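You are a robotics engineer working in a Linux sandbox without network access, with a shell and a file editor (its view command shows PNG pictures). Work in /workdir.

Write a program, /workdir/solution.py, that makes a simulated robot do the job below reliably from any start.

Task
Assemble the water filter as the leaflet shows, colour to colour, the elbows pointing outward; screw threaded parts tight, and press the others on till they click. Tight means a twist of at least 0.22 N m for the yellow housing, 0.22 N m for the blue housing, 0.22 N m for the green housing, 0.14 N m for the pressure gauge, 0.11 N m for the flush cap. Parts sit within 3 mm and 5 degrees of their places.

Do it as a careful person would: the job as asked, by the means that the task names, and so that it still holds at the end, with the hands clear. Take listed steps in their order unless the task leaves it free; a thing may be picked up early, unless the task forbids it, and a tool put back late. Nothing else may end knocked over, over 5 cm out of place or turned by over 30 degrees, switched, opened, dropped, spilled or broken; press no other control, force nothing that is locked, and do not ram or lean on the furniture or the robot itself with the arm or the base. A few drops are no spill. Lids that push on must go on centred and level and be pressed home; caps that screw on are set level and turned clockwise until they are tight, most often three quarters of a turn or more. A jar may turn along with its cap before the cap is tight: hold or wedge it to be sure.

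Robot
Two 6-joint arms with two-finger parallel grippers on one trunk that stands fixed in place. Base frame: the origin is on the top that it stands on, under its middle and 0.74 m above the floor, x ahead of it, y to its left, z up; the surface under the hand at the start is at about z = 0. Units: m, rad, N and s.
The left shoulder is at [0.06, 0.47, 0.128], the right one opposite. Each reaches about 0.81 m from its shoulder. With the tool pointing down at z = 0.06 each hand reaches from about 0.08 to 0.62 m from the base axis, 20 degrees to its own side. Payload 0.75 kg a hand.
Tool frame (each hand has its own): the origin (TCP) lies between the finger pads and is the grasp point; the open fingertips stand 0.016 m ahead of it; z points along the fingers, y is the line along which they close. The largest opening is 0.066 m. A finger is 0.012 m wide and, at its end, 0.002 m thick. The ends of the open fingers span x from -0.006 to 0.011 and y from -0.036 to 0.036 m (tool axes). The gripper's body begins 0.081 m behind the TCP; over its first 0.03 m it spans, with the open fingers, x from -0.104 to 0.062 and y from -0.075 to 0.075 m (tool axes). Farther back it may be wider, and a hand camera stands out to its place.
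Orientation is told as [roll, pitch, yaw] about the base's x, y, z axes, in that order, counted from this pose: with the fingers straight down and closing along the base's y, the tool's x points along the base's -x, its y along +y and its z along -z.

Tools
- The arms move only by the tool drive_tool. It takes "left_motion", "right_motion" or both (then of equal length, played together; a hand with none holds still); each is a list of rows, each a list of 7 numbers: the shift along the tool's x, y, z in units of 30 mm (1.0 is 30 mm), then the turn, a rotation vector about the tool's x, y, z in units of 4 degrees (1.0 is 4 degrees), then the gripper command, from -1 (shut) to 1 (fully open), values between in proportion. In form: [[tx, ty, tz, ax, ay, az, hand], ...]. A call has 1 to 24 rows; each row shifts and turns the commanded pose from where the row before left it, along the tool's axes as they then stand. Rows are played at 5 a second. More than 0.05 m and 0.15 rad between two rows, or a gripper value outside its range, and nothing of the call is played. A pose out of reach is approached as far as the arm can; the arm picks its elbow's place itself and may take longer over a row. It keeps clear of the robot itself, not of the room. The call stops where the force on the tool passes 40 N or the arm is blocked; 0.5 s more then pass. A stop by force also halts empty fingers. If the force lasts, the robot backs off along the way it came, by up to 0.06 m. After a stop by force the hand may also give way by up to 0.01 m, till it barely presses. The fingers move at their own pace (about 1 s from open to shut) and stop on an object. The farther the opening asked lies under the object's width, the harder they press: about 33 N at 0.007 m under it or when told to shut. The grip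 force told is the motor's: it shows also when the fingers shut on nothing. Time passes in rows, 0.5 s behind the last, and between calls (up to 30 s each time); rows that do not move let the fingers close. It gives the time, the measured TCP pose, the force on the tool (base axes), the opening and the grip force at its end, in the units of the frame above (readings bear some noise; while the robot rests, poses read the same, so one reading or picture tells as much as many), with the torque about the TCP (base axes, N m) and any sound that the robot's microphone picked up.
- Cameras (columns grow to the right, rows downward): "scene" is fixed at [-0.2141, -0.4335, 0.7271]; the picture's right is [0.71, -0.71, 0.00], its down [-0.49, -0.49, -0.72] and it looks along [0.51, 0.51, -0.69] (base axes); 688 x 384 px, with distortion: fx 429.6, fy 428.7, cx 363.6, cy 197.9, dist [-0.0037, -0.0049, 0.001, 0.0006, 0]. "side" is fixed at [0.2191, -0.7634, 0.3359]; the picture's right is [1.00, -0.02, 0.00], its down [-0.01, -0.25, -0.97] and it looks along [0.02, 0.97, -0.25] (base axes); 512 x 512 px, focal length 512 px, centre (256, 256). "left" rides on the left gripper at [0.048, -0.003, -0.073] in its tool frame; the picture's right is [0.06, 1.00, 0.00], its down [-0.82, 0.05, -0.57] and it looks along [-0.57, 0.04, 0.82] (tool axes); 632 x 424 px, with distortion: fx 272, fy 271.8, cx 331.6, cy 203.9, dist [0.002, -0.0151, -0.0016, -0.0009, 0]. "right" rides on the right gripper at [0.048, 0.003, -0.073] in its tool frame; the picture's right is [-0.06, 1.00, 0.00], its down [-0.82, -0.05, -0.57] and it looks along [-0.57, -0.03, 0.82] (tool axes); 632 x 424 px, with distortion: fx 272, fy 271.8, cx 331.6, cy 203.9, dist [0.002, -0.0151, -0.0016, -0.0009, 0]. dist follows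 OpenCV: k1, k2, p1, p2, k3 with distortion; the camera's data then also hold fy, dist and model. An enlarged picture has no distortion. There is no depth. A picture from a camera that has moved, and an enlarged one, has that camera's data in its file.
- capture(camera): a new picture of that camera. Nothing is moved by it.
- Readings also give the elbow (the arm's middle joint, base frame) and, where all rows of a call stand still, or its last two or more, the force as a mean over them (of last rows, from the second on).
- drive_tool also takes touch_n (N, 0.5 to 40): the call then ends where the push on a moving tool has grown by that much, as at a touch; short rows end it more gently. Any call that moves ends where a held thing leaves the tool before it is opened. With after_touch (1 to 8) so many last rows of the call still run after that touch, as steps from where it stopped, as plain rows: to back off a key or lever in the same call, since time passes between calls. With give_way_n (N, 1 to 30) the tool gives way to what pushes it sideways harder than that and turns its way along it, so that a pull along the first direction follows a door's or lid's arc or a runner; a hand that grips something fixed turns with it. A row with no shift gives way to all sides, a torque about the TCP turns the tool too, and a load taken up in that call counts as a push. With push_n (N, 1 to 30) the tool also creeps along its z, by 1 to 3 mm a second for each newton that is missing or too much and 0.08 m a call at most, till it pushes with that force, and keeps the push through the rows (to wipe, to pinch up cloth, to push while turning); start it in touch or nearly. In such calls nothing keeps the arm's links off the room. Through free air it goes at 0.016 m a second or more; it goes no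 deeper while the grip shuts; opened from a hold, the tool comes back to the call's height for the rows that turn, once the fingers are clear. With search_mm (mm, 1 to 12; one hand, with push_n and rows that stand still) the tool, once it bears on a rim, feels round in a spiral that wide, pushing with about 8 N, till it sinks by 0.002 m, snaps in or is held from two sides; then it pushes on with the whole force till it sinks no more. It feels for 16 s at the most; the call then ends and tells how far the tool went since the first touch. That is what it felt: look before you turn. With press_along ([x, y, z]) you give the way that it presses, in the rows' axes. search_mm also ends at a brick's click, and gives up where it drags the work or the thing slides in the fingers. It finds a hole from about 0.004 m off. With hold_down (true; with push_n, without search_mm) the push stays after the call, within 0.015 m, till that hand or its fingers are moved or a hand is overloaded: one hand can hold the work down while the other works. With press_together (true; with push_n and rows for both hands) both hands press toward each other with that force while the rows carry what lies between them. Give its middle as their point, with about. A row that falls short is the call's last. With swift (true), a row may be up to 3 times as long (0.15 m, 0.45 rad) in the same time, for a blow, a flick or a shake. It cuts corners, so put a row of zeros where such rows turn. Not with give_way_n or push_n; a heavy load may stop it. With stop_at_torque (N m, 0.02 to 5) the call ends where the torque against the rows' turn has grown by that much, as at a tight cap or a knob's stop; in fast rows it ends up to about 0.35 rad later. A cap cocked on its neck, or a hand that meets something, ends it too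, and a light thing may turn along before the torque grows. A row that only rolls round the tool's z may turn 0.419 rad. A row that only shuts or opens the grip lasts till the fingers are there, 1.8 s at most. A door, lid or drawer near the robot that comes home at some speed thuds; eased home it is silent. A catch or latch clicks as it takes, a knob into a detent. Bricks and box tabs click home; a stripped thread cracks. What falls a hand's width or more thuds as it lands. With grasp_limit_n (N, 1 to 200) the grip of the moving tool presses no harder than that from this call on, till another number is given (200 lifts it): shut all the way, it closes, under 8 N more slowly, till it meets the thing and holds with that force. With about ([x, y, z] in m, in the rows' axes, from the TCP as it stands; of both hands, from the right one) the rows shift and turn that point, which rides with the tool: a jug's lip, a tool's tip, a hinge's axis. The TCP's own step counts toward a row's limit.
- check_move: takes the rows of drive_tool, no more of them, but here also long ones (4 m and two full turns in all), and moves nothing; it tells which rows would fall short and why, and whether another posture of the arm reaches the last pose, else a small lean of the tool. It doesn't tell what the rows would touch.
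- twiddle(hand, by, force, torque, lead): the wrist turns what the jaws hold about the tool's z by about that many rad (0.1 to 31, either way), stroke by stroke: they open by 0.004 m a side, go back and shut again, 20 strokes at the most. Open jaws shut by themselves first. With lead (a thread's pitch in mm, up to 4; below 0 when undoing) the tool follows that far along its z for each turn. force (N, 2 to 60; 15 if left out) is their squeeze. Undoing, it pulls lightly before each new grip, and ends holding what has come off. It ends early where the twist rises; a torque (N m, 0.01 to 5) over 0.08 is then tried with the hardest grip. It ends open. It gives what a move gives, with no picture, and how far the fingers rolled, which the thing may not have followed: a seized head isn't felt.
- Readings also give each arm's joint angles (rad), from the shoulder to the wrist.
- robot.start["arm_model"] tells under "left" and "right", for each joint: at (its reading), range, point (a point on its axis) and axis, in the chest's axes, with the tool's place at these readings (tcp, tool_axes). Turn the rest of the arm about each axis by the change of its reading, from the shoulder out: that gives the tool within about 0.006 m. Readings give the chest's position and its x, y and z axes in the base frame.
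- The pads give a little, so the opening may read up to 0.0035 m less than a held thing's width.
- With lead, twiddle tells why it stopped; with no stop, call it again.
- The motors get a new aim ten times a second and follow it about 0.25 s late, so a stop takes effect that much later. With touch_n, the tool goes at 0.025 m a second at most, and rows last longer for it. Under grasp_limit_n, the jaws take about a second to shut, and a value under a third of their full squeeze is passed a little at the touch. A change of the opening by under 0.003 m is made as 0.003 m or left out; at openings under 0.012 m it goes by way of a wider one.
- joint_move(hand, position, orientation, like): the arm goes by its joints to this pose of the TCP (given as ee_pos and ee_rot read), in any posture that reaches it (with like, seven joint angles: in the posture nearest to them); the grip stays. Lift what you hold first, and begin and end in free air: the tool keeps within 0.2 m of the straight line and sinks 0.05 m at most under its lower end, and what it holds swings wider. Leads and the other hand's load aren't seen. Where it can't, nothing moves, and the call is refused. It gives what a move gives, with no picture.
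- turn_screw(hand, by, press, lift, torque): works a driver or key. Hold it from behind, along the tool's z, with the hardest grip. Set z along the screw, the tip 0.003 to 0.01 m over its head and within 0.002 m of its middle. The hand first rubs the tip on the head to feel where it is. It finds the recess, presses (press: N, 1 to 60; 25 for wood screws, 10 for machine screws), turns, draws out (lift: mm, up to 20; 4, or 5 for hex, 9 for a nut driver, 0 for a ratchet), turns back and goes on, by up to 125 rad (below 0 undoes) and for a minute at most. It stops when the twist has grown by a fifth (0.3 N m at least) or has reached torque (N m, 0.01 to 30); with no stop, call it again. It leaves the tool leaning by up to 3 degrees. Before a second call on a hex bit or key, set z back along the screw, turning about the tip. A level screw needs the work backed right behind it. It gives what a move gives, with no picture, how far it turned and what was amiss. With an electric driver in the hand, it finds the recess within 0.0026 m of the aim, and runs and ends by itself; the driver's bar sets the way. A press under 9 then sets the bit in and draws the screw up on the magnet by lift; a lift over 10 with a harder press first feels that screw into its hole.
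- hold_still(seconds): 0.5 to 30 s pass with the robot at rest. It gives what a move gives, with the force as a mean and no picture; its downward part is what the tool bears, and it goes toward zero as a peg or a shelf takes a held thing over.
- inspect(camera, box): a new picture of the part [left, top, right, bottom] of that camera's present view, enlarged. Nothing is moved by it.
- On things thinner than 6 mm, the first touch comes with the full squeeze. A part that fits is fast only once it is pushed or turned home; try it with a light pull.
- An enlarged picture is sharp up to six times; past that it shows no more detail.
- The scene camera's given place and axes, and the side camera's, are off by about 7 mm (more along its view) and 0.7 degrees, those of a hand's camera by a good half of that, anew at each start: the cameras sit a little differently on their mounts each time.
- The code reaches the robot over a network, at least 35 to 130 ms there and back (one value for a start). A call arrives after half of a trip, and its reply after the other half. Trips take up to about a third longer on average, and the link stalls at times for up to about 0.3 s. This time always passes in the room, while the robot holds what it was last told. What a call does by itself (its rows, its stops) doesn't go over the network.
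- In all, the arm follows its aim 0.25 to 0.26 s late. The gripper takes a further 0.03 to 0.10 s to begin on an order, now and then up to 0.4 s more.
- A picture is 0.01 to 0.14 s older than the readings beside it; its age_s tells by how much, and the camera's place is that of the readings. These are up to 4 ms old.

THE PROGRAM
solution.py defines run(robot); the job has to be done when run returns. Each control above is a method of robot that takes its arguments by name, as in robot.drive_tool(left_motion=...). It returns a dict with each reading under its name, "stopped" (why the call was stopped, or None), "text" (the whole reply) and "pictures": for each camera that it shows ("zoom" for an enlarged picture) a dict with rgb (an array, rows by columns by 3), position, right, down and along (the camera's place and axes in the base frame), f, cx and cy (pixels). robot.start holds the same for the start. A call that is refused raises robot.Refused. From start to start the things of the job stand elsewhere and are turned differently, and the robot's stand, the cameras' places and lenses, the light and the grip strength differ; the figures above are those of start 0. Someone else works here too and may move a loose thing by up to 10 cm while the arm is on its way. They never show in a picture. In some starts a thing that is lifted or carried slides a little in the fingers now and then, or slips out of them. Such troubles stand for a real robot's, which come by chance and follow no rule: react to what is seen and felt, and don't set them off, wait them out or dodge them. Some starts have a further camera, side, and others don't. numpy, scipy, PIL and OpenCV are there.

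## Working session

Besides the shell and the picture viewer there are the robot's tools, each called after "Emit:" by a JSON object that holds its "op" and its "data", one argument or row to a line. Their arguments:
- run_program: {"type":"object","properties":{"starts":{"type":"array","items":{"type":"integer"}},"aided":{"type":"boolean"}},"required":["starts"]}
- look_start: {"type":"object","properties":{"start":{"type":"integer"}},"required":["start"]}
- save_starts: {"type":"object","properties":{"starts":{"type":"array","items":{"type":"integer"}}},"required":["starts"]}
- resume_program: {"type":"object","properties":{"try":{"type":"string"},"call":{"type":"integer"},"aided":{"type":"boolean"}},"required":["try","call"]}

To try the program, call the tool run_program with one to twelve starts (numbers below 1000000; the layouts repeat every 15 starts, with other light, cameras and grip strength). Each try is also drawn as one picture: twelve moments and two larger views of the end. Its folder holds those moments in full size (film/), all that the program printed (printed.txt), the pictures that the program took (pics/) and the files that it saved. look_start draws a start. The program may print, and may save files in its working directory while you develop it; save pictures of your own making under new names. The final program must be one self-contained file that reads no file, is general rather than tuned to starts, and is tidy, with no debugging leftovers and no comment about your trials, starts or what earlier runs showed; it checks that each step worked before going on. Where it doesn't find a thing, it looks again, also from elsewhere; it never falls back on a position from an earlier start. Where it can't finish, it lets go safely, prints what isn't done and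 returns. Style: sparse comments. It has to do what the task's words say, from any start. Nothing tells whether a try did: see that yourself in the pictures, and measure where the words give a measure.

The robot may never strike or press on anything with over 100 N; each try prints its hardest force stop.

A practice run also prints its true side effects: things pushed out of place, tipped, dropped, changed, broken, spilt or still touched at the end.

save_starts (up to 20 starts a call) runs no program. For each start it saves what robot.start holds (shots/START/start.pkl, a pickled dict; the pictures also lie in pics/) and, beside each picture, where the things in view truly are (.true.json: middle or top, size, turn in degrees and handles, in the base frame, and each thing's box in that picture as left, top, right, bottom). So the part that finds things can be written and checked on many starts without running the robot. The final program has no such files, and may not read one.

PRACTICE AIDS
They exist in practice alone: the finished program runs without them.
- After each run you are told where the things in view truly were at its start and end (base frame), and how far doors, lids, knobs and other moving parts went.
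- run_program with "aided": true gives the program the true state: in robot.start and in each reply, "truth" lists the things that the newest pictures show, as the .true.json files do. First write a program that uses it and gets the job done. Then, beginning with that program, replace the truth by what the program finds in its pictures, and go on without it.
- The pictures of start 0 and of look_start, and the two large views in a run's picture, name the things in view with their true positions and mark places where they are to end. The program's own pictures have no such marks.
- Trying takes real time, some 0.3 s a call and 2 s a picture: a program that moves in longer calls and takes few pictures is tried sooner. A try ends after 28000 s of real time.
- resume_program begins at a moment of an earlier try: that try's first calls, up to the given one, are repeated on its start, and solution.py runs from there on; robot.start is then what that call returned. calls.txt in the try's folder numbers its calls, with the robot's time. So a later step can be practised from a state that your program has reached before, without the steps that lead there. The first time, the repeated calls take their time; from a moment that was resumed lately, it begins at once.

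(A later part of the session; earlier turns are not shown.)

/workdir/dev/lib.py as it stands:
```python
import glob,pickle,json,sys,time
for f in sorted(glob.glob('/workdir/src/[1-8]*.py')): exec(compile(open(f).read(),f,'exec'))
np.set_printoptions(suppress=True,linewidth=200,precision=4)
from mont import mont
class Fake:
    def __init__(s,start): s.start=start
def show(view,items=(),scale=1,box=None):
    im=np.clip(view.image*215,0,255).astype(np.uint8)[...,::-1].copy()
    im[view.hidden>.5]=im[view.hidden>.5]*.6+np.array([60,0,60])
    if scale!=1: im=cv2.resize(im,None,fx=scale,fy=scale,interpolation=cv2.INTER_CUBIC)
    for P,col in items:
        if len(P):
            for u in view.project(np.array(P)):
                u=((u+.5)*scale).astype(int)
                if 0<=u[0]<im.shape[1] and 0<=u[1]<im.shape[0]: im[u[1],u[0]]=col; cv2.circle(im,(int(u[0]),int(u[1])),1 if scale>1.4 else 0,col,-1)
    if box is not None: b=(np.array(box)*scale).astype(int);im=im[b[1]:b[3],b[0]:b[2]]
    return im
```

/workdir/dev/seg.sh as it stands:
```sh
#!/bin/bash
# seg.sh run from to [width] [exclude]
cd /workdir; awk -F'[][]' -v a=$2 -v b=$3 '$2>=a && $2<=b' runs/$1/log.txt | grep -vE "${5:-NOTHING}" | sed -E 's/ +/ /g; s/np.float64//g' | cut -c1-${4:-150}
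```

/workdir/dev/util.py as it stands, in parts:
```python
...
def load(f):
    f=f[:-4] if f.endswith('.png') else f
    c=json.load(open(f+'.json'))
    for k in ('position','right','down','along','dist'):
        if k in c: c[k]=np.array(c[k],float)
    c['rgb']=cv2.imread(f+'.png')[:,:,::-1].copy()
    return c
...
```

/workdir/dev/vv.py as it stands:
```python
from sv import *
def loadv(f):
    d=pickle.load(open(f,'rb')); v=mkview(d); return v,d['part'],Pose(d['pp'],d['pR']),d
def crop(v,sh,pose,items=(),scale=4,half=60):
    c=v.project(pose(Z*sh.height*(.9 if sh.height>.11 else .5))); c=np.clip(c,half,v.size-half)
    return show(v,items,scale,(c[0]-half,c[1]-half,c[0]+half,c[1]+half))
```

```bash
cd /workdir; cat src/50_space.py src/55_survey.py src/60_bench.py
```

```text
def hide_fingers(view, arm):
    for finger in finger_points(arm.opening):
        for section in (0, 4, 8):
            view.hide(arm.tool(finger[section:section + 8]))


def solid(pose, low, high, radius=0.0):
    """A box between two corners, swollen sideways by a radius."""
    return pose @ Pose(np.add(low, high) / 2), np.subtract(high, low) / 2, radius


def post(pose, radius, low, high):
    return solid(pose, (0, 0, low), (0, 0, high), radius)


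PALM = np.concatenate([lattice((-0.02, 0, 0.02), np.linspace(-0.076, 0.076, 15), [-0.081]),
                       lattice((-0.02, 0.02), (-0.076, -0.055, 0.055, 0.076), [-0.098]),
                       lattice((-0.035, 0.035), np.linspace(-0.035, 0.035, 5), [-0.094]),
                       lattice((0.04, 0.062), np.linspace(-0.02, 0.02, 4), (-0.074, -0.097)),
                       lattice(np.linspace(-0.117, -0.045, 7), (-0.026, -0.009, 0.009, 0.026), [-0.102]),
                       lattice([-0.12], (-0.026, 0, 0.026), (-0.125, -0.15)), circles(0.04, (-0.12, -0.15, -0.18, -0.21), 10)])


def hand_points(opening):
    """The hand's surface in the tool's frame; the last eight points are the fingertips."""
    sections = np.array([finger.reshape(4, 4, 3) for finger in finger_points(opening)]).transpose(1, 0, 2, 3).reshape(4, 8, 3)
    edges = [np.linspace(sections[i], sections[i - 1], 3, endpoint=False).reshape(-1, 3) for i in (3, 2, 1)]
    return np.concatenate([PALM, *edges, sections[0]])


class Space:
    """Obstacles. Fingertips may come close to the first few, which things stand on."""

    def __init__(self, floors, others):
        frames, self.halves, self.radii = zip(*floors, *others)
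        self.axes = np.concatenate([f.R for f in frames], 1)
        self.origins = np.concatenate([f.p @ f.R for f in frames])
        self.floors = len(floors)

    def gaps(self, points):
        x, y, z = (np.abs(points @ self.axes - self.origins).reshape(len(points), -1, 3) - self.halves).transpose(2, 0, 1)
        side = np.hypot(np.maximum(x, 0), np.maximum(y, 0)) + np.minimum(np.maximum(x, y), 0) - self.radii
        return np.hypot(np.maximum(side, 0), np.maximum(z, 0)) + np.minimum(np.maximum(side, z), 0)

    def clearance(self, tool, points):
        gaps = self.gaps(tool(points))
        gaps[-24:, :self.floors] += 0.012
        return gaps.min()

    def route(self, arm, goal, points):
        """Joint places to a pose by the lowest way that is clear."""
        start, best = arm.tool, (-1, None)
        ends = [self.clearance(pose, points) for pose in (start, goal)]
        for level, back in [(level, back) for level in (0, 0.12, 0.17, 0.21, 0.25, 0.29, 0.33) for back in (0, 0.08)]:
            first, last = [arm.within_reach(Pose((*p.p[:2], level), p.R), np.r_[p.p[:2], level]) if level > p.p[2] else p for p in (start, goal)]
            if first is None or last is None:
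                continue
            stops = [arm.joints_for(first), arm.joints_for(last)]
            if back:
                middle = arm.tool_at(np.mean(stops, 0))
                stops.insert(1, arm.joints_for(middle.moved(back * unit(arm.chain.shoulder * [0, 1, 0] + 0.2 * X - middle.p * [1, 1, 0]))))
            way = arm.line(first) if level > start.p[2] else []
            way += [q for a, b in zip([(way or [arm.q])[-1]] + stops[1:], stops[1:]) for q in arm.swing(a, b)]
            way += arm.line(goal, start=last) if level > goal.p[2] else []
            if min(arm.chain.slack(q) for q in way) < min(-0.09, arm.chain.slack(arm.q) - 0.03):
                continue
            poses = [arm.tool_at(q) for q in way]
            wanted = [min(0.022, *(gap + 0.25 * norm((pose.p - end.p)[:2]) - 0.002 for gap, end in zip(ends, (start, goal)))) for pose in poses]
            spare = min(self.clearance(pose, points) - gap for pose, gap in zip(poses, wanted))
            if spare >= 0:
                return way
            best = max(best, (spare, way), key=lambda option: option[0])
        if best[0] < -0.012:
            raise Trouble('no clear way')
        return best[1]


class Survey:
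    """Several views laid over each other on level planes, where a part shows as its cross-section."""
    CELL = 0.002
    XS, YS = np.arange(-0.02, 0.76, CELL), np.arange(-0.56, 0.62, CELL)
    GRID = lattice(XS, YS, [0]).reshape(len(XS), len(YS), 3)

    def __init__(self, views):
        self.views = views

    def footprint(self, boxes, margin=0.0):
        cells = np.zeros(self.GRID.shape[:2], bool)
        for box in boxes:
            cells |= Space([], [box]).gaps(self.GRID.reshape(-1, 3) + Z * box[0].p[2]).reshape(cells.shape) < margin
        return cells

    def plane(self, colour, height):
        total, weights = 0, 1.0
        for view in self.views:
            corner = self.GRID[0, 0] + Z * height - view.pose.p
            H = view.pose.R.T @ np.array([Y * self.CELL, X * self.CELL, corner]).T
            H[:2] = view.focal[:, None] * H[:2] + view.centre[:, None] * H[2]
            layers = np.dstack([view.classes[colour], np.uint8(255 * (1 - view.hidden))])
            seen = cv2.warpPerspective(layers, H, self.GRID.shape[1::-1], flags=cv2.WARP_INVERSE_MAP | cv2.INTER_LINEAR)
            x, y = self.XS[:, None] - view.pose.p[0], self.YS - view.pose.p[1]
            ahead = x * view.pose.R[0, 2] + y * view.pose.R[1, 2] + corner[2] * view.pose.R[2, 2] > 0
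            weight = ahead * (seen[..., 1] > 250) / (x ** 2 + y ** 2 + corner[2] ** 2) ** 2
            total, weights = total + weight * seen[..., 0], weights + weight
        return np.float32(total / weights / 255)

    def matches(self, colour, height, inside, span, yaws, cells):
        """The places and turns that fit a cross-section, best first, with their scores."""
        plane, steps = self.plane(colour, height), np.arange(-int(span / self.CELL) - 6, int(span / self.CELL) + 7) * self.CELL
        patch, scores = lattice(steps, steps, [0]).reshape(len(steps), -1, 3), []
        for yaw in yaws:
            core = np.uint8(inside(patch @ turn(Z * yaw)))
            gap = cv2.distanceTransform(1 - core, cv2.DIST_L2, 3)
            rim = (gap > 1.5) & (gap < 5)
            scores.append(cv2.filter2D(plane, -1, np.float32(core / core.sum() - rim / rim.sum())))
        score, which, found = np.max(scores, 0) * cells, np.argmax(scores, 0), []
        for _ in range(3):
            cell = np.unravel_index(score.argmax(), score.shape)
            found.append((float(score[cell]), Pose(self.GRID[cell], turn(Z * yaws[which[cell]]))))
            cv2.circle(score, (int(cell[1]), int(cell[0])), int(span / self.CELL), 0, -1)
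        return found

    def places(self, shape, rest, floor, cells):
        """Where a part may be resting in a given way."""
        level = rest(shape.middle)[2] if rest.tilt else shape.level
        found = self.matches(shape.colour, floor + level, lambda points: shape.contains(rest.inv(points + Z * level)),
                             max(shape.span, shape.height / 2 * np.sin(rest.tilt)), shape.turns(rest, np.pi / 18), cells)
        return [(score, pose.moved(Z * floor), rest) for score, pose in found]


class Bench:
    """What is known of the work place, and the looking that keeps it so."""
    SIGHT = unit(np.array([0, -0.3, 1]))
    BEARINGS = [(0, 0.2, 0.26), (1.3, 0.1, 0.2), (0.6, 0.55, 0.18), (0, 0, 0.17), (-0.6, 0.55, 0.18), (-1.3, 0.1, 0.2), (-0.5, -0.2, 0.24)]
    SIGHTS = [(0.12, 0.12, 0, 0), (0.3, 0.2, 0, -0.2), (0.36, 0.02, 0, 0.1), (0.5, 0.14, 0, 0.1), (0.6, 0.05, 0.5, 0.5), (0.48, 0.36, 0, 0),
              (0.36, 0.3, 1.2, 0), (0.26, 0.38, 0, -0.2), (0.12, 0.3, 0, -0.2), (0.2, 0.25, -1.2, 0)]

    def __init__(self, robot, names):
        self.robot = robot
        self.arms = [Arm(robot, side) for side in SIDES]
        for arm in self.arms:
            arm.mount = arm.told.inv @ View(robot.start['pictures'][arm.side]).pose
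            arm.white = None
        self.calibration = Calibration(self.arms)
        self.parts, self.leaflet, self.rack = [Part(name) for name in names], None, None
        self.rounds, self.surveyed, self.mishaps = -1, False, []

    @property
    def manifold(self):
        return self.calibration.manifold

    def body(self):
        """The mast and the arms' feet, with most of the margin that the robot keeps to them."""
        feet = [post(Pose(arm.chain.shoulder * [1, 1, 0]), radius, 0, top) for arm in self.arms for radius, top in ((0.098, 0.078), (0.058, 0.135))]
        return [post(Pose(X * 0.012, turn(-Y * 0.3)), 0.02, 0, 0.8), post(Pose(), 0.04, 0, 0.07), *feet]

    def deck(self):
        return solid(self.manifold, (-0.098, -0.152, 0), (0.046, 0.152, DECK))

    def shelf(self):
        return solid(self.rack, (-0.135, -0.026, 0), (0.135, 0.026, RACK))

    def space(self, without=()):
        floors = [solid(Pose(), (-1, -1, -0.1), (1, 1, 0))]
        others = self.body()
        if not self.surveyed:
            others.append(solid(Pose(), (-1, -1, 0), (1, 1, 0.135)))
        if self.manifold:
            floors.append(self.deck())
            floors += [post(self.manifold @ Pose((*place, DECK)), 0.022, 0, NECK) for place in NECKS.values()]
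            floors += [post(self.manifold @ Pose((*place, DECK)), 0.004, 0, 0.013) for place in PORTS.values()]
        if self.rack:
            floors.append(self.shelf())
        if self.leaflet:
            others.append(solid(self.leaflet @ Pose(R=turn(Y * np.pi / 6)), (0, -0.22, 0), (0.15, 0.22, 0.3)))
        for part in self.parts:
            if part.pose and part not in without:
                (floors if part.seat or part.shape is RING else others).extend(part.solids)
        return Space(floors, others)

    def on_rack(self, pose):
        return bool(self.rack) and (np.abs(self.rack.inv(pose.p) - Z * RACK) < (0.14, 0.03, 0.012)).all()

    def travel(self, arm, goal, without=(), load=np.zeros((0, 3))):
        for _ in range(4):
            near = norm(goal.p - arm.tool.p) < 0.012 and norm(goal.R - arm.tool.R) < 0.1
            arm.follow(arm.line(goal) if near else self.space(without).route(arm, goal, np.r_[load, hand_points(max(arm.width, arm.opening))]))
            if norm(goal.p - arm.tool.p) < 0.004:
                return
        if norm(goal.p - arm.tool.p) > 0.008:
            raise Trouble('the hand does not get there')

    def park(self, arm):
        home = Pose(arm.chain.shoulder + [0.24, 0.02 * arm.sign, 0.17], DOWN)
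        if norm(home.p - arm.tool.p) > 0.03:
            self.travel(arm, home)

    def use(self, arm):
        for other in self.arms:
            if other is not arm:
                self.park(other)

    def viewpoint(self, arm, target, yaw, lean, height):
        """A pose at about that height from which the hand's camera sees the target; yaw counts from the arm's direction."""
        R = tool_axes(bearing(target - arm.chain.shoulder) + yaw, lean)
        for raised in height + np.arange(0, 0.2, 0.02):
            sight = R @ arm.mount.R @ self.SIGHT
            camera = R @ arm.mount.p
            pose = arm.within_reach(Pose(target + sight * (raised + camera[2] - target[2]) / sight[2] - camera, R), target)
            if pose and arm.chain.stretch(arm.joints_for(pose)) > 0.11 and self.space().clearance(pose, hand_points(MAX_OPEN)) > 0.025:
                return pose
        return None

    def picture(self, arm, subject=None):
        """The fingers are masked, except where they serve as the backdrop of a coloured part between them."""
        view = View(self.robot.capture(camera=arm.side)['pictures'][arm.side], arm.white)
        view.pose = arm.tool @ arm.mount
        if not subject or subject.shape.colour in ('black', 'grey', 'plain'):
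            hide_fingers(view, arm)
        return view

    def calibrate(self, arm, view, guess):
        balance_on_deck(view, guess)
        fit = Fit(view, lambda eye: DISCS, guess, [0.01] * 3 + [0.05] * 3, (10, 5, 2, 2), view.pose.p)
        if fit.count < 90 or fit.share < 0.5:
            return False
        arm.white, camera = view.white, fit.pose.inv @ view.pose
        self.calibration.add(arm, camera, fit.information)
        view.pose = self.manifold @ camera
        return True

    def look(self, arm, target, yaw, lean, height):
        """A picture of a place; None where the hand can't get in front of it."""
        pose = self.viewpoint(arm, np.array(target), yaw * arm.sign, lean, height)
        if pose:
            self.travel(arm, pose)
            return self.picture(arm)
        return None

    def overviews(self):
        for name in ('scene', 'side'):
            if name in self.robot.start['pictures']:
                yield View(self.robot.capture(camera=name)['pictures'][name])
        for arm in self.arms:
            for x, y in ((0.28, 0.03), (0.16, 0.1), (0.42, 0.1), (0.3, 0.22)):
                yield self.look(arm, (x, y * arm.sign, DECK), 0, 0, 0.27)
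            self.park(arm)

    def start_up(self):
        if self.rounds >= 0:
            return
        for arm in self.arms:
            self.park(arm)
        found = next(filter(None, map(search_manifold, filter(None, self.overviews()))), None)
        if not found:
            raise Trouble('the manifold was not found')
        self.calibration.manifold = Pose(found.p * [1, 1, 0], turn(Z * bearing(found.R[:, 0])))
        for arm in self.arms:
            self.use(arm)
            known = 0
            for yaw, lean, height in self.BEARINGS * 2:
                view = known < len(self.BEARINGS) and self.look(arm, self.manifold((-0.03, 0.04 * arm.sign, DECK)), yaw, lean, height)
                guess = view and (self.manifold if known >= 2 else search_manifold(view))
                known += bool(guess) and self.calibrate(arm, view, guess)
            if known < 4:
                raise Trouble(f'the {arm.side} camera does not make out the manifold')

    def survey(self):
        """Looks over the whole table with both hands and finds the loose parts anew."""
        self.rounds += 1
        views, self.surveyed = [], False
        for arm in self.arms:
            self.use(arm)
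            arm.fix = np.zeros(6)
            for x, y, yaw, lean in self.SIGHTS:
                views.append(self.look(arm, (x, y * arm.sign, 0.03), yaw + 0.3 * np.sin(2.2 * self.rounds), lean, 0.25))
        survey = Survey([view for view in views if view])
        table = ~survey.footprint([*self.body(), self.deck()], 0.004)
        self.find_leaflet(survey, table)
        if self.leaflet:
            table &= ~survey.footprint([solid(self.leaflet, (0, -0.215, 0), (0.3, 0.215, 0))], 0.004)
        self.find_standing(survey, table)
        self.surveyed = True
        for part in self.parts:
            if not part.pose:
                self.find_stray(part, survey, table)

    def find_leaflet(self, survey, table):
        if not self.leaflet:
            score, foot = survey.matches('plain', 0.002, lambda points: (np.abs(points - X * 0.03) < (0.03, 0.21, 1)).all(-1), 0.23,
                                         np.arange(-0.6, 0.61, 0.03), table & (survey.GRID[..., 0] > self.manifold.p[0]))[0]
            log('leaflet', score, foot.p, bearing(foot.R[:, 0]))
            self.leaflet = foot if score > 0.25 else None

    def find_standing(self, survey, table):
        """Finds the parts as they were laid out; later on, forgets those that have left their places."""
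        cells = table.copy()
        for part in self.parts:
            if part.seat or self.rounds and not part.pose:
                continue
            shape, known = part.shape, part.pose
            near = np.linalg.norm((survey.GRID - known.p)[..., :2], axis=-1) < 0.007 if known else cells
            score, pose, _ = survey.places(shape, Pose(), part.floor if known else RACK * (shape is RING), near)[0]
            log('found', part.name, score, pose.p * 1000)
            part.pose = known or pose if score > (0.27 if shape is RING else 0.45) and (known or pose).tilt < 0.1 else None
            part.threaded &= bool(part.pose)
            if part.pose:
                cells &= ~survey.footprint(part.solids, 0.004)
        rings = np.array([part.pose.p for part in self.parts if part.shape is RING and part.pose and not part.seat])
        if not self.rounds and len(rings) > 1:
            middle = rings.mean(0)
            self.rack = Pose(middle * [1, 1, 0], turn(Z * bearing(np.linalg.svd(rings - middle)[2][0])))

    def find_stray(self, part, survey, table):
        """Looks for a part in any posture on the table, the rack, the manifold and the housings."""
        shape = part.shape
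        others = [other for other in self.parts if other.pose and (not other.seat or other.shape.colour == shape.colour and other.shape.height >= shape.height)]
        free = ~survey.footprint([box for other in others for box in other.solids], 0.002)
        tops = [self.deck(), *([self.shelf()] if self.rack else []), *(p.solids[0] for p in self.parts if p.seat and p.shape.height > 0.12)]
        floors = [(0, table)] + [(frame.p[2] + half[2], survey.footprint([(frame, half, radius)])) for frame, half, radius in tops]
        found = [place for floor, cells in floors for rest in shape.rests for place in survey.places(shape, rest, floor, cells & free)]
        for _ in range(4):
            score, spot, rest = max(found, key=first_item, default=(0, None, None))
            log('stray', part.name, score, spot and spot.p * 1000)
            if score < 0.3:
                break
            part.pose = spot @ rest
            if self.study(part, spot):
                return
            found = [place for place in found if norm(place[1].p - spot.p) > 0.02]
        part.pose = None

    def study(self, part, spot):
        """Makes out from close by how a part rests at a spot; False if it isn't there."""
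        shape, arm = part.shape, min(self.arms, key=lambda arm: norm(arm.chain.shoulder - spot.p))
        self.use(arm)
        sights = ((0, 0.5), (1.4, 0.45), (2.4, 0.2), (0, -0.2), (-1.4, 0.45))
        views = [view for view in (self.look(arm, part.middle, yaw, lean, spot.p[2] + 0.07 + shape.height / 2) for yaw, lean in sights) if view]
        spread = [0.005, 0.005, 0.005, 0.2, 0.2, 1e-4] if shape is RING else [0.005, 0.005, 0.001, 1e-4, 1e-4, 0.25]
        guesses = [spot @ Pose(R=turn(Z * yaw)) @ rest for rest in shape.rests for yaw in shape.turns(rest, np.pi / 6)]
        trials = [[Fit(view, shape, guess, spread, (10, 5, 2), guess(shape.middle)) for view in views] for guess in guesses]
        fits = sorted(max(trials, key=lambda fits: sum(fit.count * fit.share for fit in fits)), key=lambda fit: -fit.count * fit.share)
        log('study', [(f.count, round(f.share, 2)) for f in fits], fits and fits[0].pose(shape.middle) * 1000, fits and np.degrees(fits[0].pose.tilt), tr(part.name))
        dump('study%d' % SPY.n, views)
        if len(fits) < 2 or fits[1].share < 0.4 or fits[1].count < 25:
            return False
        part.pose = fits[0].pose
        return True
```

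```bash
cd /workdir; cat src/70_plan.py dev/harness.py dev/exp.py dev/e1.py dev/sub.py
```

```text
class Seat:
    """Where a part ends. entry: how far above that its foot meets the pin; passing: what it has to get over first."""

    def __init__(self, label, name, place, entry, height=0.0, yaw=0.0, twist=0.0, passing=0.0, base=None):
        self.label, self.name, self.entry, self.twist, self.base = label, name, entry, twist, base
        self.local, self.passing = Pose((*place, DECK + height), turn(Z * yaw)), max(passing, entry)
        self.part = None


def leaflet_steps():
    housings = [Seat(c + ' housing', c + ' housing', p, 0.008, 0.004, twist=0.22, passing=0.096) for c, p in NECKS.items()]
    return [*(Seat(f'seal ring on the {c} neck', 'seal ring', p, 0.012) for c, p in NECKS.items()),
            *(Seat(c + ' cartridge', c + ' cartridge', p, 0.018) for c, p in NECKS.items()),
            *housings,
            *(Seat('vent cap on the ' + h.name, 'vent cap', h.local.p[:2], 0.01, 0.12, base=h) for h in housings),
            Seat('flush cap', 'flush cap', PORTS['grey'], 0.012, twist=0.11),
            Seat('pressure gauge', 'pressure gauge', PORTS['white'], 0.012, twist=0.14),
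            Seat('tap grip', 'tap grip', PORTS['black'], 0.013),
            Seat('orange elbow', 'orange elbow', PORTS['orange'], 0.013, yaw=np.pi / 2),
            Seat('teal elbow', 'teal elbow', PORTS['teal'], 0.013, yaw=-np.pi / 2)]


class Leg:
    """One carry: the arm, its pose in the part's frame, and the part's pose at the end."""

    def __init__(self, arm, hand, target, lean=0.0, final=False):
        self.arm, self.hand, self.target, self.lean, self.final = arm, hand, target, lean, final


class Planner:
    """Chooses arm, grip and turn for a part, by way of a free spot on the table where one carry won't do."""
    LEANS = (0, 0.15, 0.3, 0.45, 0.6)
    YAWS = np.arange(24) * np.pi / 12

    def __init__(self, bench, part):
        self.bench, self.part, self.shape, self.space = bench, part, part.shape, bench.space([part])
        self.points, self.body, self.allowed = hand_points(part.opening), Space([], bench.body()), {}

    def cost(self, arm, tool, rise=0.03):
        q = arm.joints_for(tool)
        if min(arm.chain.slack(q), arm.chain.slack(arm.joints_for(tool.moved(Z * rise)))) < 0:
            return np.inf
        forearm = np.linspace(*arm.chain.links(q + arm.offsets)[2][2:4], 8)
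        gap = min(self.space.gaps(forearm).min() - 0.035, *(self.space.clearance(tool.moved(Z * up), self.points) for up in (0, 0.025, 0.06)))
        if gap < 0.002:
            return np.inf
        margin = self.body.clearance(tool, self.points)
        if margin < 0.028:
            if q.tobytes() not in self.allowed:
                self.allowed[q.tobytes()] = arm.allows(tool)
            if not self.allowed[q.tobytes()]:
                return np.inf
        mishaps = sum(other is arm and norm(pose.p - tool.p) < 0.07 and norm(pose.R - tool.R) < 0.4 for other, pose in self.bench.mishaps)
        return 3 * mishaps + (max(0, 0.018 - gap) / 0.008) ** 2 + (max(0, 0.028 - margin) / 0.005) ** 2 + 0.1 * q[5] ** 2 + 0.6 * q[3] ** 2

    def grips(self, final):
        """Each way to hold the part: its offset, and the turns about the part that come to the same grip."""
        if self.shape is RING:
            return [(aside, self.YAWS) for aside in (0.0255, -0.0255)]
        if self.shape.period > np.pi:
            return [(0, [middle + off]) for middle in (np.pi, 0)[:2 - final] for off in (0, 0.3, -0.3)]
        return [(0, [0, np.pi] if self.shape.period else self.YAWS)]

    def best_turn(self, arm, pose, yaws, lean, aside):
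        if self.shape is RING and self.bench.on_rack(pose):
            yaws = bearing(self.bench.rack.R[:, 1]) - bearing(pose.R[:, 0]) + np.array([0, np.pi])
        return min((self.cost(arm, pose @ self.shape.hand(yaw, lean, aside)), yaw) for yaw in yaws)

    def stroke(self, arm, pose, lean):
        """The first yaw and the length of the longest clockwise turn that the hand can make on the part."""
        first = bearing(pose.p - arm.chain.shoulder) - bearing(pose.R[:, 0])
        best, run = (0, 0), 0
        for yaw in first + np.arange(-2.7, 2.71, 0.1):
            run = run + 1 if self.cost(arm, pose @ self.shape.hand(yaw, lean), 0.015) < 2.5 + 0.1 * (yaw - first) ** 2 else 0
            best = max(best, ((run - 1) * 0.1, yaw))
        return best[1], best[0]

    def leg(self, arm, lean, pose, target, aside, yaws, end):
        cost, yaw = self.best_turn(arm, pose, yaws, lean, aside)
        return cost, Leg(arm, self.shape.hand(yaw, lean, aside), target @ Pose(R=turn(Z * (end - yaw))), lean, True)

    def endings(self, seat):
        """Each way to hold the part at its seat, with its cost."""
        target = self.bench.manifold @ seat.local
        for arm in self.bench.arms:
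            for lean in self.LEANS:
                for aside, yaws in self.grips(True):
                    if seat.twist:
                        yaw, length = self.stroke(arm, target, lean)
                        cost = 3 / length ** 2 if length > 0.7 else np.inf
                    else:
                        cost, yaw = self.best_turn(arm, target.moved(Z * seat.entry * (self.shape is RING)), yaws, lean, aside)
                    if cost < np.inf:
                        yield cost + (lean / self.shape.ease) ** 2, arm, lean, target, aside, yaws, yaw

    def last_leg(self, endings, pose):
        best = (np.inf, None)
        for cost, arm, lean, *rest in endings:
            if cost < best[0]:
                more, leg = self.leg(arm, lean, pose, *rest)
                best = min(best, (cost + more, leg), key=first_item)
        return best

    def spots(self, arms):
        """Free places on the table, those that the arms reach best first."""
        grid = lattice(np.arange(0.1, 0.53, 0.02), np.arange(-0.36, 0.37, 0.02), [0.01])
        room = self.space.gaps(grid)[:, 1:].min(1) - max(self.shape.span, self.shape.height / 2 * self.part.fallen)
        far = sum(np.maximum(np.linalg.norm((grid - arm.chain.shoulder)[:, :2], axis=1) - 0.47, 0) for arm in arms)
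        cost = far / 0.05 + np.maximum(0.065 - room, 0) / 0.015 + 2 * np.linalg.norm(grid - self.part.pose.p, axis=1)
        found = []
        for spot in grid[room > 0.025][np.argsort(cost[room > 0.025])] * [1, 1, 0]:
            if len(found) < 5 and all(norm(spot - other) > 0.05 for other in found):
                found.append(spot)
        return found

    def fallen_grips(self, pose, leans):
        """Grips that close level across a fallen part, as (cost, arm, hand, lean, the axis to tip it about)."""
        shape, axis = self.shape, pose.R[:, 2]
        for yaw in self.YAWS[::2] if pose.tilt > 2.6 else [bearing(-axis)]:
            hinge = np.cross(Z, heading(yaw))
            across = shape.hull @ pose.R.T @ hinge
            pad = pose(Z * shape.hold) + hinge * (across.min() + across.max()) / 2
            for lean in leans:
                for R in (tool_axes(yaw, lean), tool_axes(yaw + np.pi, -lean)):
                    tool = Pose(pad, R) @ Pose(-PAD)
                    tool = tool.moved(Z * max(0, self.part.floor + 0.0015 - tool(self.points[-8:])[:, 2].min()))
                    for arm in self.bench.arms:
                        yield self.cost(arm, tool), arm, pose.inv @ tool, lean, hinge

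    def resting_places(self, arm, hand, R):
        """Where the part can be put down with such axes, turned any way about the upright, with the costs."""
        rest = Pose(R=R) if R[2, 2] > 0.999 else self.shape.resting(R)
        for spot in self.spots([arm]):
            for yaw in self.YAWS:
                target = Pose(spot, turn(Z * yaw)) @ rest
                yield self.cost(arm, target @ hand), target

    def righting(self):
        """Tips a fallen part toward upright in the fingers, or first lays it where that can be done."""
        pose, best = self.part.pose, (np.inf, None)
        angle = np.pi / 2 if pose.tilt > 2.6 else pose.tilt
        leans = angle / 2 + np.array([0, -0.13, 0.13])
        for cost, arm, hand, _, hinge in sorted(self.fallen_grips(pose, leans), key=first_item)[:8]:
            if cost < best[0]:
                more, target = min(self.resting_places(arm, hand, turn(hinge * angle) @ pose.R), key=first_item, default=(np.inf, None))
                best = min(best, (cost + more, Leg(arm, hand, target)), key=first_item)
        log('   tipping', best[0])
        if best[0] > 9:
            for cost, arm, hand, lean, _ in sorted(self.fallen_grips(pose, (0, 0.3, -0.3)), key=lambda grip: grip[0] + 4 * grip[3] ** 2)[:3]:
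                for more, target in sorted(self.resting_places(arm, hand, pose.R), key=first_item)[:50]:
                    if 4 + cost + more < best[0]:
                        after = min(grip[0] for grip in self.fallen_grips(target, leans[:1]))
                        best = min(best, (4 + cost + more + after, Leg(arm, hand, target)), key=first_item)
        if best[0] == np.inf:
            raise Trouble('it has fallen where no hand gets at it')
        log('   righting', best[0], best[1].arm.side, best[1].target.p * 1000, np.degrees(best[1].target.tilt))
        return best[1]

    def plan(self, seat):
        if self.part.fallen:
            return self.righting()
        endings = sorted(self.endings(seat), key=first_item)
        if not endings:
            raise Trouble('no hand gets to its seat')
        if self.part.threaded:
            _, arm, lean, target, _, _, yaw = endings[0]
            self.part.pose = Pose(self.part.pose.p, target.R)
            return Leg(arm, self.shape.hand(yaw, lean), target, lean, True)
        best = self.last_leg(endings, self.part.pose)
        log('   direct', best[0], [(round(e[0], 2), e[1].side, e[2]) for e in endings[:4]])
        if best[0] > endings[0][0] + 2:
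            starts = [(self.best_turn(arm, self.part.pose, yaws, lean, aside), arm, lean, aside, yaws)
                      for arm in self.bench.arms for lean in (*self.LEANS, -0.4) for aside, yaws in self.grips(False)]
            starts = sorted(((cost + 4 * lean ** 2, yaw, arm, lean, *rest) for (cost, yaw), arm, lean, *rest in starts), key=first_item)
            for spot in self.spots([starts[0][2], endings[0][1]]):
                for pose in (Pose(spot, turn(Z * yaw)) for yaw in (self.YAWS[::3] if self.shape.period else [0])):
                    after = 2 + self.last_leg(endings[:6], pose)[0]
                    for cost, yaw, arm, lean, aside, yaws in starts:
                        if after + cost < best[0]:
                            more, end = self.best_turn(arm, pose, yaws, lean, aside)
                            leg = Leg(arm, self.shape.hand(yaw, lean, aside), pose @ Pose(R=turn(Z * (end - yaw))))
                            best = min(best, (after + cost + more, leg), key=first_item)
        if best[1] is None or best[0] == np.inf:
            raise Trouble('no hand gets a grip on it')
        log('   plan', best[0], best[1].arm.side, best[1].lean, best[1].target.p * 1000)
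        return best[1]


import pickle, io, os, sys, time as _time
LOG = open('log.txt', 'w', buffering=1)
np.set_printoptions(suppress=True, linewidth=200, precision=4)
def log(*a):
    print('[%d]' % SPY.n, *[np.round(x, 2) if isinstance(x, (np.ndarray, float)) else x for x in a], file=LOG)
class Spy:
    def __init__(s, r): s.r = r; s.n = 0; s.start = r.start; s.Refused = r.Refused; s.truth = r.start.get('truth'); s.last = r.start; s.all = []
    def watch(s, out):
        now = things(); old = s.__dict__.setdefault('old', {}); L = out if 't' in out else s.last
        for name in {t['name'] for t in now}:
            P = [t for t in now if t['name'] == name]
            for t in P:
                c = np.array(t['centre']); d = min([norm(c - o) for o in old.get(name, [])], default=0)
                far = min(norm(c - L[k + '_ee_pos']) for k in SIDES)
                if d > 0.004 and far > (0.075 if 'housing' in name else 0.035) and (name in old): log('MOVED', name, t['centre'], t['tilt'], 'by', d * 1000, 'hand', far * 1000)
            if len(P) >= len(old.get(name, [])): old[name] = [np.array(t['centre']) for t in P]
            else: old[name] = (old[name] + [np.array(t['centre']) for t in P])[-6:]
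    def __getattr__(s, k):
        f = getattr(s.r, k)
        def g(**kw):
            out = f(**kw); s.n += 1
            if out.get('truth'): s.truth = out['truth']; s.watch(out)
            if 't' in out: s.last = out
            extra = [l for l in out['text'].split('\n') if l.strip() and 'joints allow' not in l and not l.startswith(('t:', 'left_', 'right_', 'chest', 'truth', 'stops so far'))] if k not in ('capture', 'inspect', 'check_move') else []
            if extra or out.get('stopped'): log('   ', k, out.get('stopped') or '', ' | '.join(extra)[:400])
            return out
        return g
class _P(pickle.Pickler):
    def persistent_id(s, o):
        if isinstance(o, Spy): return ('spy', 0)
        if isinstance(o, type) and globals().get(o.__name__) is o and o.__module__ == __name__: return ('cls', o.__name__)
        if isinstance(o, Shape): return ('shape', [k for k, v in SHAPES.items() if v is o][0])
class _U(pickle.Unpickler):
    def persistent_load(s, p): return SPY if p[0] == 'spy' else globals()[p[1]] if p[0] == 'cls' else SHAPES[p[1]]
def save(obj, name=None):
    with open(name or 'state_%d.pkl' % SPY.n, 'wb') as f: _P(f).dump((SPY.n, obj))
    if not name: log('saved')
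def load(path, n=None):
    SPY.n, obj = _U(open('/workdir/runs/' + path, 'rb')).load(); SPY.n = n or SPY.n; return obj
def spy(robot):
    global SPY; SPY = Spy(robot); return SPY
def things():
    t = SPY.truth; return t if isinstance(t, list) else t['things']
def tpose(t):
    y = np.radians(t['yaw']) + {'orange elbow': np.pi, 'tap grip': np.pi / 2}.get(t['name'], 0)
    return Pose([*t['centre'][:2], t['foot_top_z'][0]], turn(Z * y))
def zoom(cam, P, size):
    c = SPY.cams[cam]; d = np.array(P) - c['position']; z = d @ c['along']
    u, v = c['cx'] + c['f'] * (d @ c['right']) / z, c['cy'] + c['f'] * (d @ c['down']) / z
    H, W = c['rgb'].shape[:2]; h = size * c['f'] / z / 2; w = h * W / H
    u = np.clip(u, w, W - w); v = np.clip(v, h, H - h)
    r = SPY.inspect(camera=cam, box=[int(max(0, u - w)), int(max(0, v - h)), int(min(W, u + w)), int(min(H, v + h))]); log('zoom', cam); return r
def show(view, items, name, **extra):
    im = np.clip(view.image * 215, 0, 255).astype(np.uint8)[..., ::-1].copy()
    im[view.hidden > .5] = im[view.hidden > .5] * .7 + np.array([40, 0, 40])
    for P, col in items:
        if len(P):
            for u in np.round(view.project(np.array(P))).astype(int):
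                if 0 <= u[0] < im.shape[1] and 0 <= u[1] < im.shape[0]: im[u[1], u[0]] = col
    cv2.imwrite('v%04d_%s.png' % (SPY.n, name), im)
    with open('v%04d_%s.pkl' % (SPY.n, name), 'wb') as f: pickle.dump(dict(raw=np.clip(view.raw,0,255).astype(np.uint8), white=view.white, p=view.pose.p, R=view.pose.R, hidden=view.hidden.astype(np.uint8), focal=view.focal, centre=view.centre, **extra), f)


def tr(name):
    if not SPY.truth: return ''
    L = [t for t in things() if t['name'] == name]
    if len(L) > 1 and JOB and JOB.arm: L = [min(L, key=lambda t: norm(np.array(t['centre']) - JOB.arm.tool.p))]
    return [(t['centre'], t['yaw'], t['tilt']) for t in L]
JOB = None
def dbg(view, part, pose, tag, extra=(), **kw):
    P = part.shape(pose.inv(view.pose.p)).points
    show(view, [(pose(np.array(P)) if len(P) else [], (255, 0, 255)), (extra, (0, 255, 0))], tag, part=part.name, pp=pose.p, pR=pose.R, **kw)
def resume(robot, path, n=None):
    global JOB
    spy(robot); JOB, SPY.cams = load(path, n)
    for a in JOB.bench.arms: a.read(robot.start)
    JOB.bench.__dict__.setdefault('mishaps', []); JOB.bench.rounds = max(JOB.bench.__dict__.get('rounds', 0), 0)
    for p in JOB.bench.parts: p.__dict__.setdefault('threaded', False)
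    return JOB
def go(job, until=99):
    for seat in job.seats[:until]:
        if not seat.done:
            log('STEP', seat.label)
            job.fit(seat); save((job, SPY.cams))

def dump(name, views):
    out = [dict(raw=np.clip(v.raw, 0, 255).astype(np.uint8), white=v.white, p=v.pose.p, R=v.pose.R, hidden=v.hidden.astype(np.uint8), focal=v.focal, centre=v.centre) for v in views if v]
    b = JOB.bench
    pickle.dump(dict(views=out, mp=b.manifold.p, mR=b.manifold.R, truth=SPY.truth), open(name + '.pkl', 'wb'))
def topple(job, part, spot, yaw, lean=1.2, rise=0.012):
    b = job.bench; job.part = part; pl = Planner(b, part)
    starts = [(pl.best_turn(a, part.pose, yaws, l, aside), l, a, aside) for a in b.arms for l in (-0.3, 0, 0.3) for aside, yaws in pl.grips(False)]
    (c, y), l, a, aside = min(starts, key=lambda s: s[0][0] + 2 * s[1])
    job.take(Leg(a, part.shape.hand(y, l, aside), None, l))
    best = (np.inf, None)
    for sp in [np.array([*spot, 0])] if spot else pl.spots([a]):
        for dy in np.arange(-1.5, 1.6, .3):
            for ln in (lean, lean - .15, lean - .3):
                tool = Pose(sp, tool_axes(bearing(sp - a.chain.shoulder) + dy, ln)); tool = tool.moved(-((tool @ job.grip)(Z * part.shape.height / 2) - sp) * [1, 1, 0])
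                low = min((tool @ job.grip)(part.shape.skin)[:, 2].min() - rise, tool(hand_points(.066))[:, 2].min() - .012); tool = tool.moved(-Z * low)
                best = min(best, (pl.cost(a, tool) + (dy - yaw) ** 2 + 10 * (lean - ln), tool), key=first_item)
    log('topple', part.name, best[0], best[1].p)
    job.carry(best[1] @ job.grip, 0.0); a.jaws(.066, wait=3); job.grip = None; part.pose = None
    a.move(a.tool.moved(Z * .08)); log('TOPPLED', tr(part.name))

def full(job):
    import traceback
    try: job.work()
    except Exception: log('EXC', traceback.format_exc())
    log('DONE', sum(bool(s.part) for s in job.seats))
def run(robot):
    global JOB
    JOB = Job(spy(robot)); full(JOB); JOB.finish()
def sub(f,a,b,n=1):
    f=f if '/' in f else __import__('glob').glob('/workdir/src/%s*.py'%f)[0]
    s=open(f).read(); assert s.count(a)>=1,(f,a); s=s.replace(a,b) if n==0 else s.replace(a,b,n); open(f,'w').write(s)
```

```bash
cd /workdir; ls runs | tail -12; dev/seg.sh 050_22* 0 20 220 2>/dev/null | head -20; d=$(ls -d runs/050*22*); echo $d; ls $d | head -20; head -12 $d/calls.txt
```

```text
046_start16
047_start16
048_start16
049_start16
050_start19
050_start20
050_start21
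050_start22
050_start23
050_start24
050_start25
050_start26
runs/050_start22
calls.txt
film.png
log.txt
printed.txt
solution.py
state_116.pkl
state_150.pkl
state_166.pkl
state_191.pkl
state_221.pkl
state_288.pkl
state_375.pkl
state_448.pkl
state_500.pkl
state_526.pkl
state_551.pkl
state_576.pkl
state_722.pkl
state_870.pkl
state_90.pkl
1 0.8 s joint_move
2 1.6 s joint_move
3 3.2 s drive_tool
4 4.0 s drive_tool
5 9.4 s drive_tool
6 10.6 s joint_move
7 14.5 s drive_tool
8 15.3 s drive_tool
9 16.1 s drive_tool
10 16.1 s capture
11 19.5 s drive_tool
12 20.3 s drive_tool
```

```bash
cd /workdir; dev/seg.sh 050_start22 0 20 420 | head; grep -l "blocked" runs/0[345]*/log.txt; ls shots | head -30; echo; dev/seg.sh 050_start23 280 310 200
```

```text
[5] drive_tool stopped in row 22 (right hand): the arm was blocked; the commanded pose is now the measured one stopped in row 22 (right hand): the arm was blocked; the commanded pose is now the measured one
[6] TROUBLE seal ring on the yellow neck the hand was stopped [([0.442, 0.184, 0.029], -85.0, 0), ([0.449, 0.096, 0.029], -85.0, 0), ([0.456, 0.009, 0.029], -85.0, 0)]
runs/043_start18/log.txt
runs/050_start22/log.txt
0
1
10
11
12
13
14
2
3
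4
5
6
7
8
9

[281] see [ 1.14 3.21 2.48 -0. -0. -0. ] 103 0.78
[282] lower [-1.04 -0.14 -0.31] [ 3.39 1.61 -1.24 -1.74 1.68 4.78]
[283] see [-0.6 0.13 -1.57 -0. 0. -0. ] 94 0.71
[284] lower [-0.65 -0.34 -0.58] [ 1.66 0.57 1.19 0.02 -2.91 6.55]
[285] shut 52.0 [-0.33 0. -0.02 0. -1.11 -0. ]
[287] in hand [-0.04 -0.22 -0.01 0.48 -0.02 -0. ] 98 0.74 98 97
[290] in hand [-0.24 0.03 3.38 -0.87 0.57 0. ] 100 0.76 82 100
[290] fix [ 0.59 -0.34 0.74 -0.5 -0.22 0.68] 80 1.0
[294] in hand [-0.03 0.1 0.17 -0.9 0.13 0. ] 110 0.83 110 118
[294] fix [-0.11 0.12 -0.57 -0.33 -0.09 2.22] 72 1.0
[295] lower [-1.08 0.8 -0.9 ] [ 2.15 4.57 -3.48 -1.65 6.78 8.36]
[296] MOVED yellow cartridge [0.306, 0.135, 0.087] 1 by 6.71 hand 88.55
[296] MOVED blue cartridge [0.308, 0.043, 0.086] 0 by 5.0 hand 125.81
[296] MOVED seal ring [0.306, 0.133, 0.038] 0 by 6.32 hand 137.46
[296] MOVED seal ring [0.309, 0.042, 0.038] 0 by 4.47 hand 163.98
[296] lower [ 1.04 1.76 -3.38] [ -2.93 -1.42 13.35 -2.03 -12.01 3.9 ]
[297] lower [ 0.73 1.6 -3.2 ] [-3.17 5.43 3.05 -0.62 -2.04 -6.31]
[298] lower [ 5.5 -1.61 -0.8 ] [ -6.61 3.89 -2.88 -2.17 -11.98 -6.73]
[299] lower [-0.47 3.19 -2.67] [-0.37 1.06 7.45 -4.31 0.32 6.02]
[300] lower [-0.82 0.41 -2.41] [-0.21 2.63 4.35 1.58 -2.93 -0.64]
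[301] touch [ 3.28 -2.28 12.72] [ 2. -1.7 21.6] [([0.312, 0.134, 0.111], 113.0, 3)]
[301] stroke 1.77 5.4
[304] turned True 0.04 [-7.77 -0.62 -1.89] [([0.307, 0.134, 0.108], 165.0, 0)]
[309] lower [-1.2 -2.62 3.38] [ 3.33 -6.11 -2.77 5.47 -3.58 -2.67]
[310] lower [-1.1 -1.08 0.4 ] [ 4.68 0.64 -2.28 -2.17 1.92 8.13]
```

Emit:
{"op": "save_starts", "data": {
  "starts": [22]
}}

```text
shots/22: start.pkl, pics/000_scene.true.json, pics/000_right.true.json, pics/000_left.true.json, pics/000_side.true.json
```

```bash
cd /workdir; grep blocked runs/043_start18/log.txt | cut -c1-200; cat dev/off.py; cat > /tmp/a.py <<'E'
import pickle, numpy as np
np.set_printoptions(suppress=True, precision=3, linewidth=200)
s=pickle.load(open('/workdir/shots/22/start.pkl','rb'))
for k in s:
    if k not in('pictures','arm_model','text','truth'): print(k,s[k])
print(s['arm_model']['right'])
E
python3 /tmp/a.py
```

```text
[783]     drive_tool stopped in row 3 (left hand): the arm was blocked (hand on something outside); the commanded pose is now the measured one stopped in row 3 (left hand): the arm was blocked (hand o
from vv import *
import lib
L=[]
lib.log=lambda *a:print('   ',*[np.round(x,2) if isinstance(x,(np.ndarray,float)) else x for x in a]); lib.tr=lambda n:''
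class Rob:
    def check_move(s,**k): return {'text':''}
class U(pickle.Unpickler):
    def persistent_load(s,p): return Rob() if p[0]=='spy' else getattr(lib,p[1]) if p[0]=='cls' else SHAPES[p[1]]
def state(path): return U(open('/workdir/runs/'+path,'rb')).load()[1][0]
stopped None
t 0.0
left_ee_pos [0.3323, 0.3595, 0.3091]
left_ee_rot [0.003, 0.012, 0.0]
left_ft_force [0.3, -0.7, 0.0]
left_torque [-0.01, -0.02, 0.05]
left_opening 0.066
left_finger_force 0.1
left_joint angles [0.384, -0.176, 0.0, 1.494, 0.002, 1.838, 0.384]
left_elbow [0.0659, 0.468, 0.4339]
right_ee_pos [0.289, 0.0052, 0.2208]
right_ee_rot [-0.014, 0.007, 0.003]
right_ft_force [-0.7, -0.7, -1.8]
right_torque [-0.21, 0.12, 0.01]
right_opening 0.066
right_finger_force 0.1
right_joint angles [1.122, 0.878, 0.0, 0.183, 0.002, 2.096, 1.117]
right_elbow [0.1771, -0.2281, 0.274]
chest position [-0.0, -0.0, 0.1279]
chest axes [[1.0, 0.0, 0.0], [0.0, 1.0, 0.0], [0.0, 0.0, 1.0]]
{'at': [1.12137, 0.87738, 0.0, 0.18309, 0.00157, 2.09666, 1.11736], 'range': [[-3.05433, 3.05433], [-1.81514, 1.22173], [0.0, 0.0], [0.03491, 3.10669], [-3.05433, 3.05433], [-1.8326, 2.19911], [-3.05433, 3.05433]], 'point': [[0.06, -0.47, -0.048], [0.06, -0.47, 0.0], [0.06, -0.47, 0.0], [0.1768, -0.2279, 0.146], [0.2526, -0.0707, 0.2437], [0.2905, 0.0079, 0.2925], [0.2897, 0.0065, 0.1878]], 'axis': [[0.0, 0.0, 1.0], [-0.9007, 0.4344, 0.0], [0.0, 0.0, 0.0], [-0.9007, 0.4344, 0.0], [0.3791, 0.7859, 0.4885], [-0.901, 0.4338, 0.0013], [-0.0079, -0.0134, -0.9999]], 'slides': [False, False, False, False, False, False, False], 'tcp': [0.289, 0.0052, 0.0928], 'tool_axes': [[-1.0, -0.004, 0.0072], [-0.0041, 0.9999, -0.0133], [-0.0071, -0.0134, -0.9999]]}
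```

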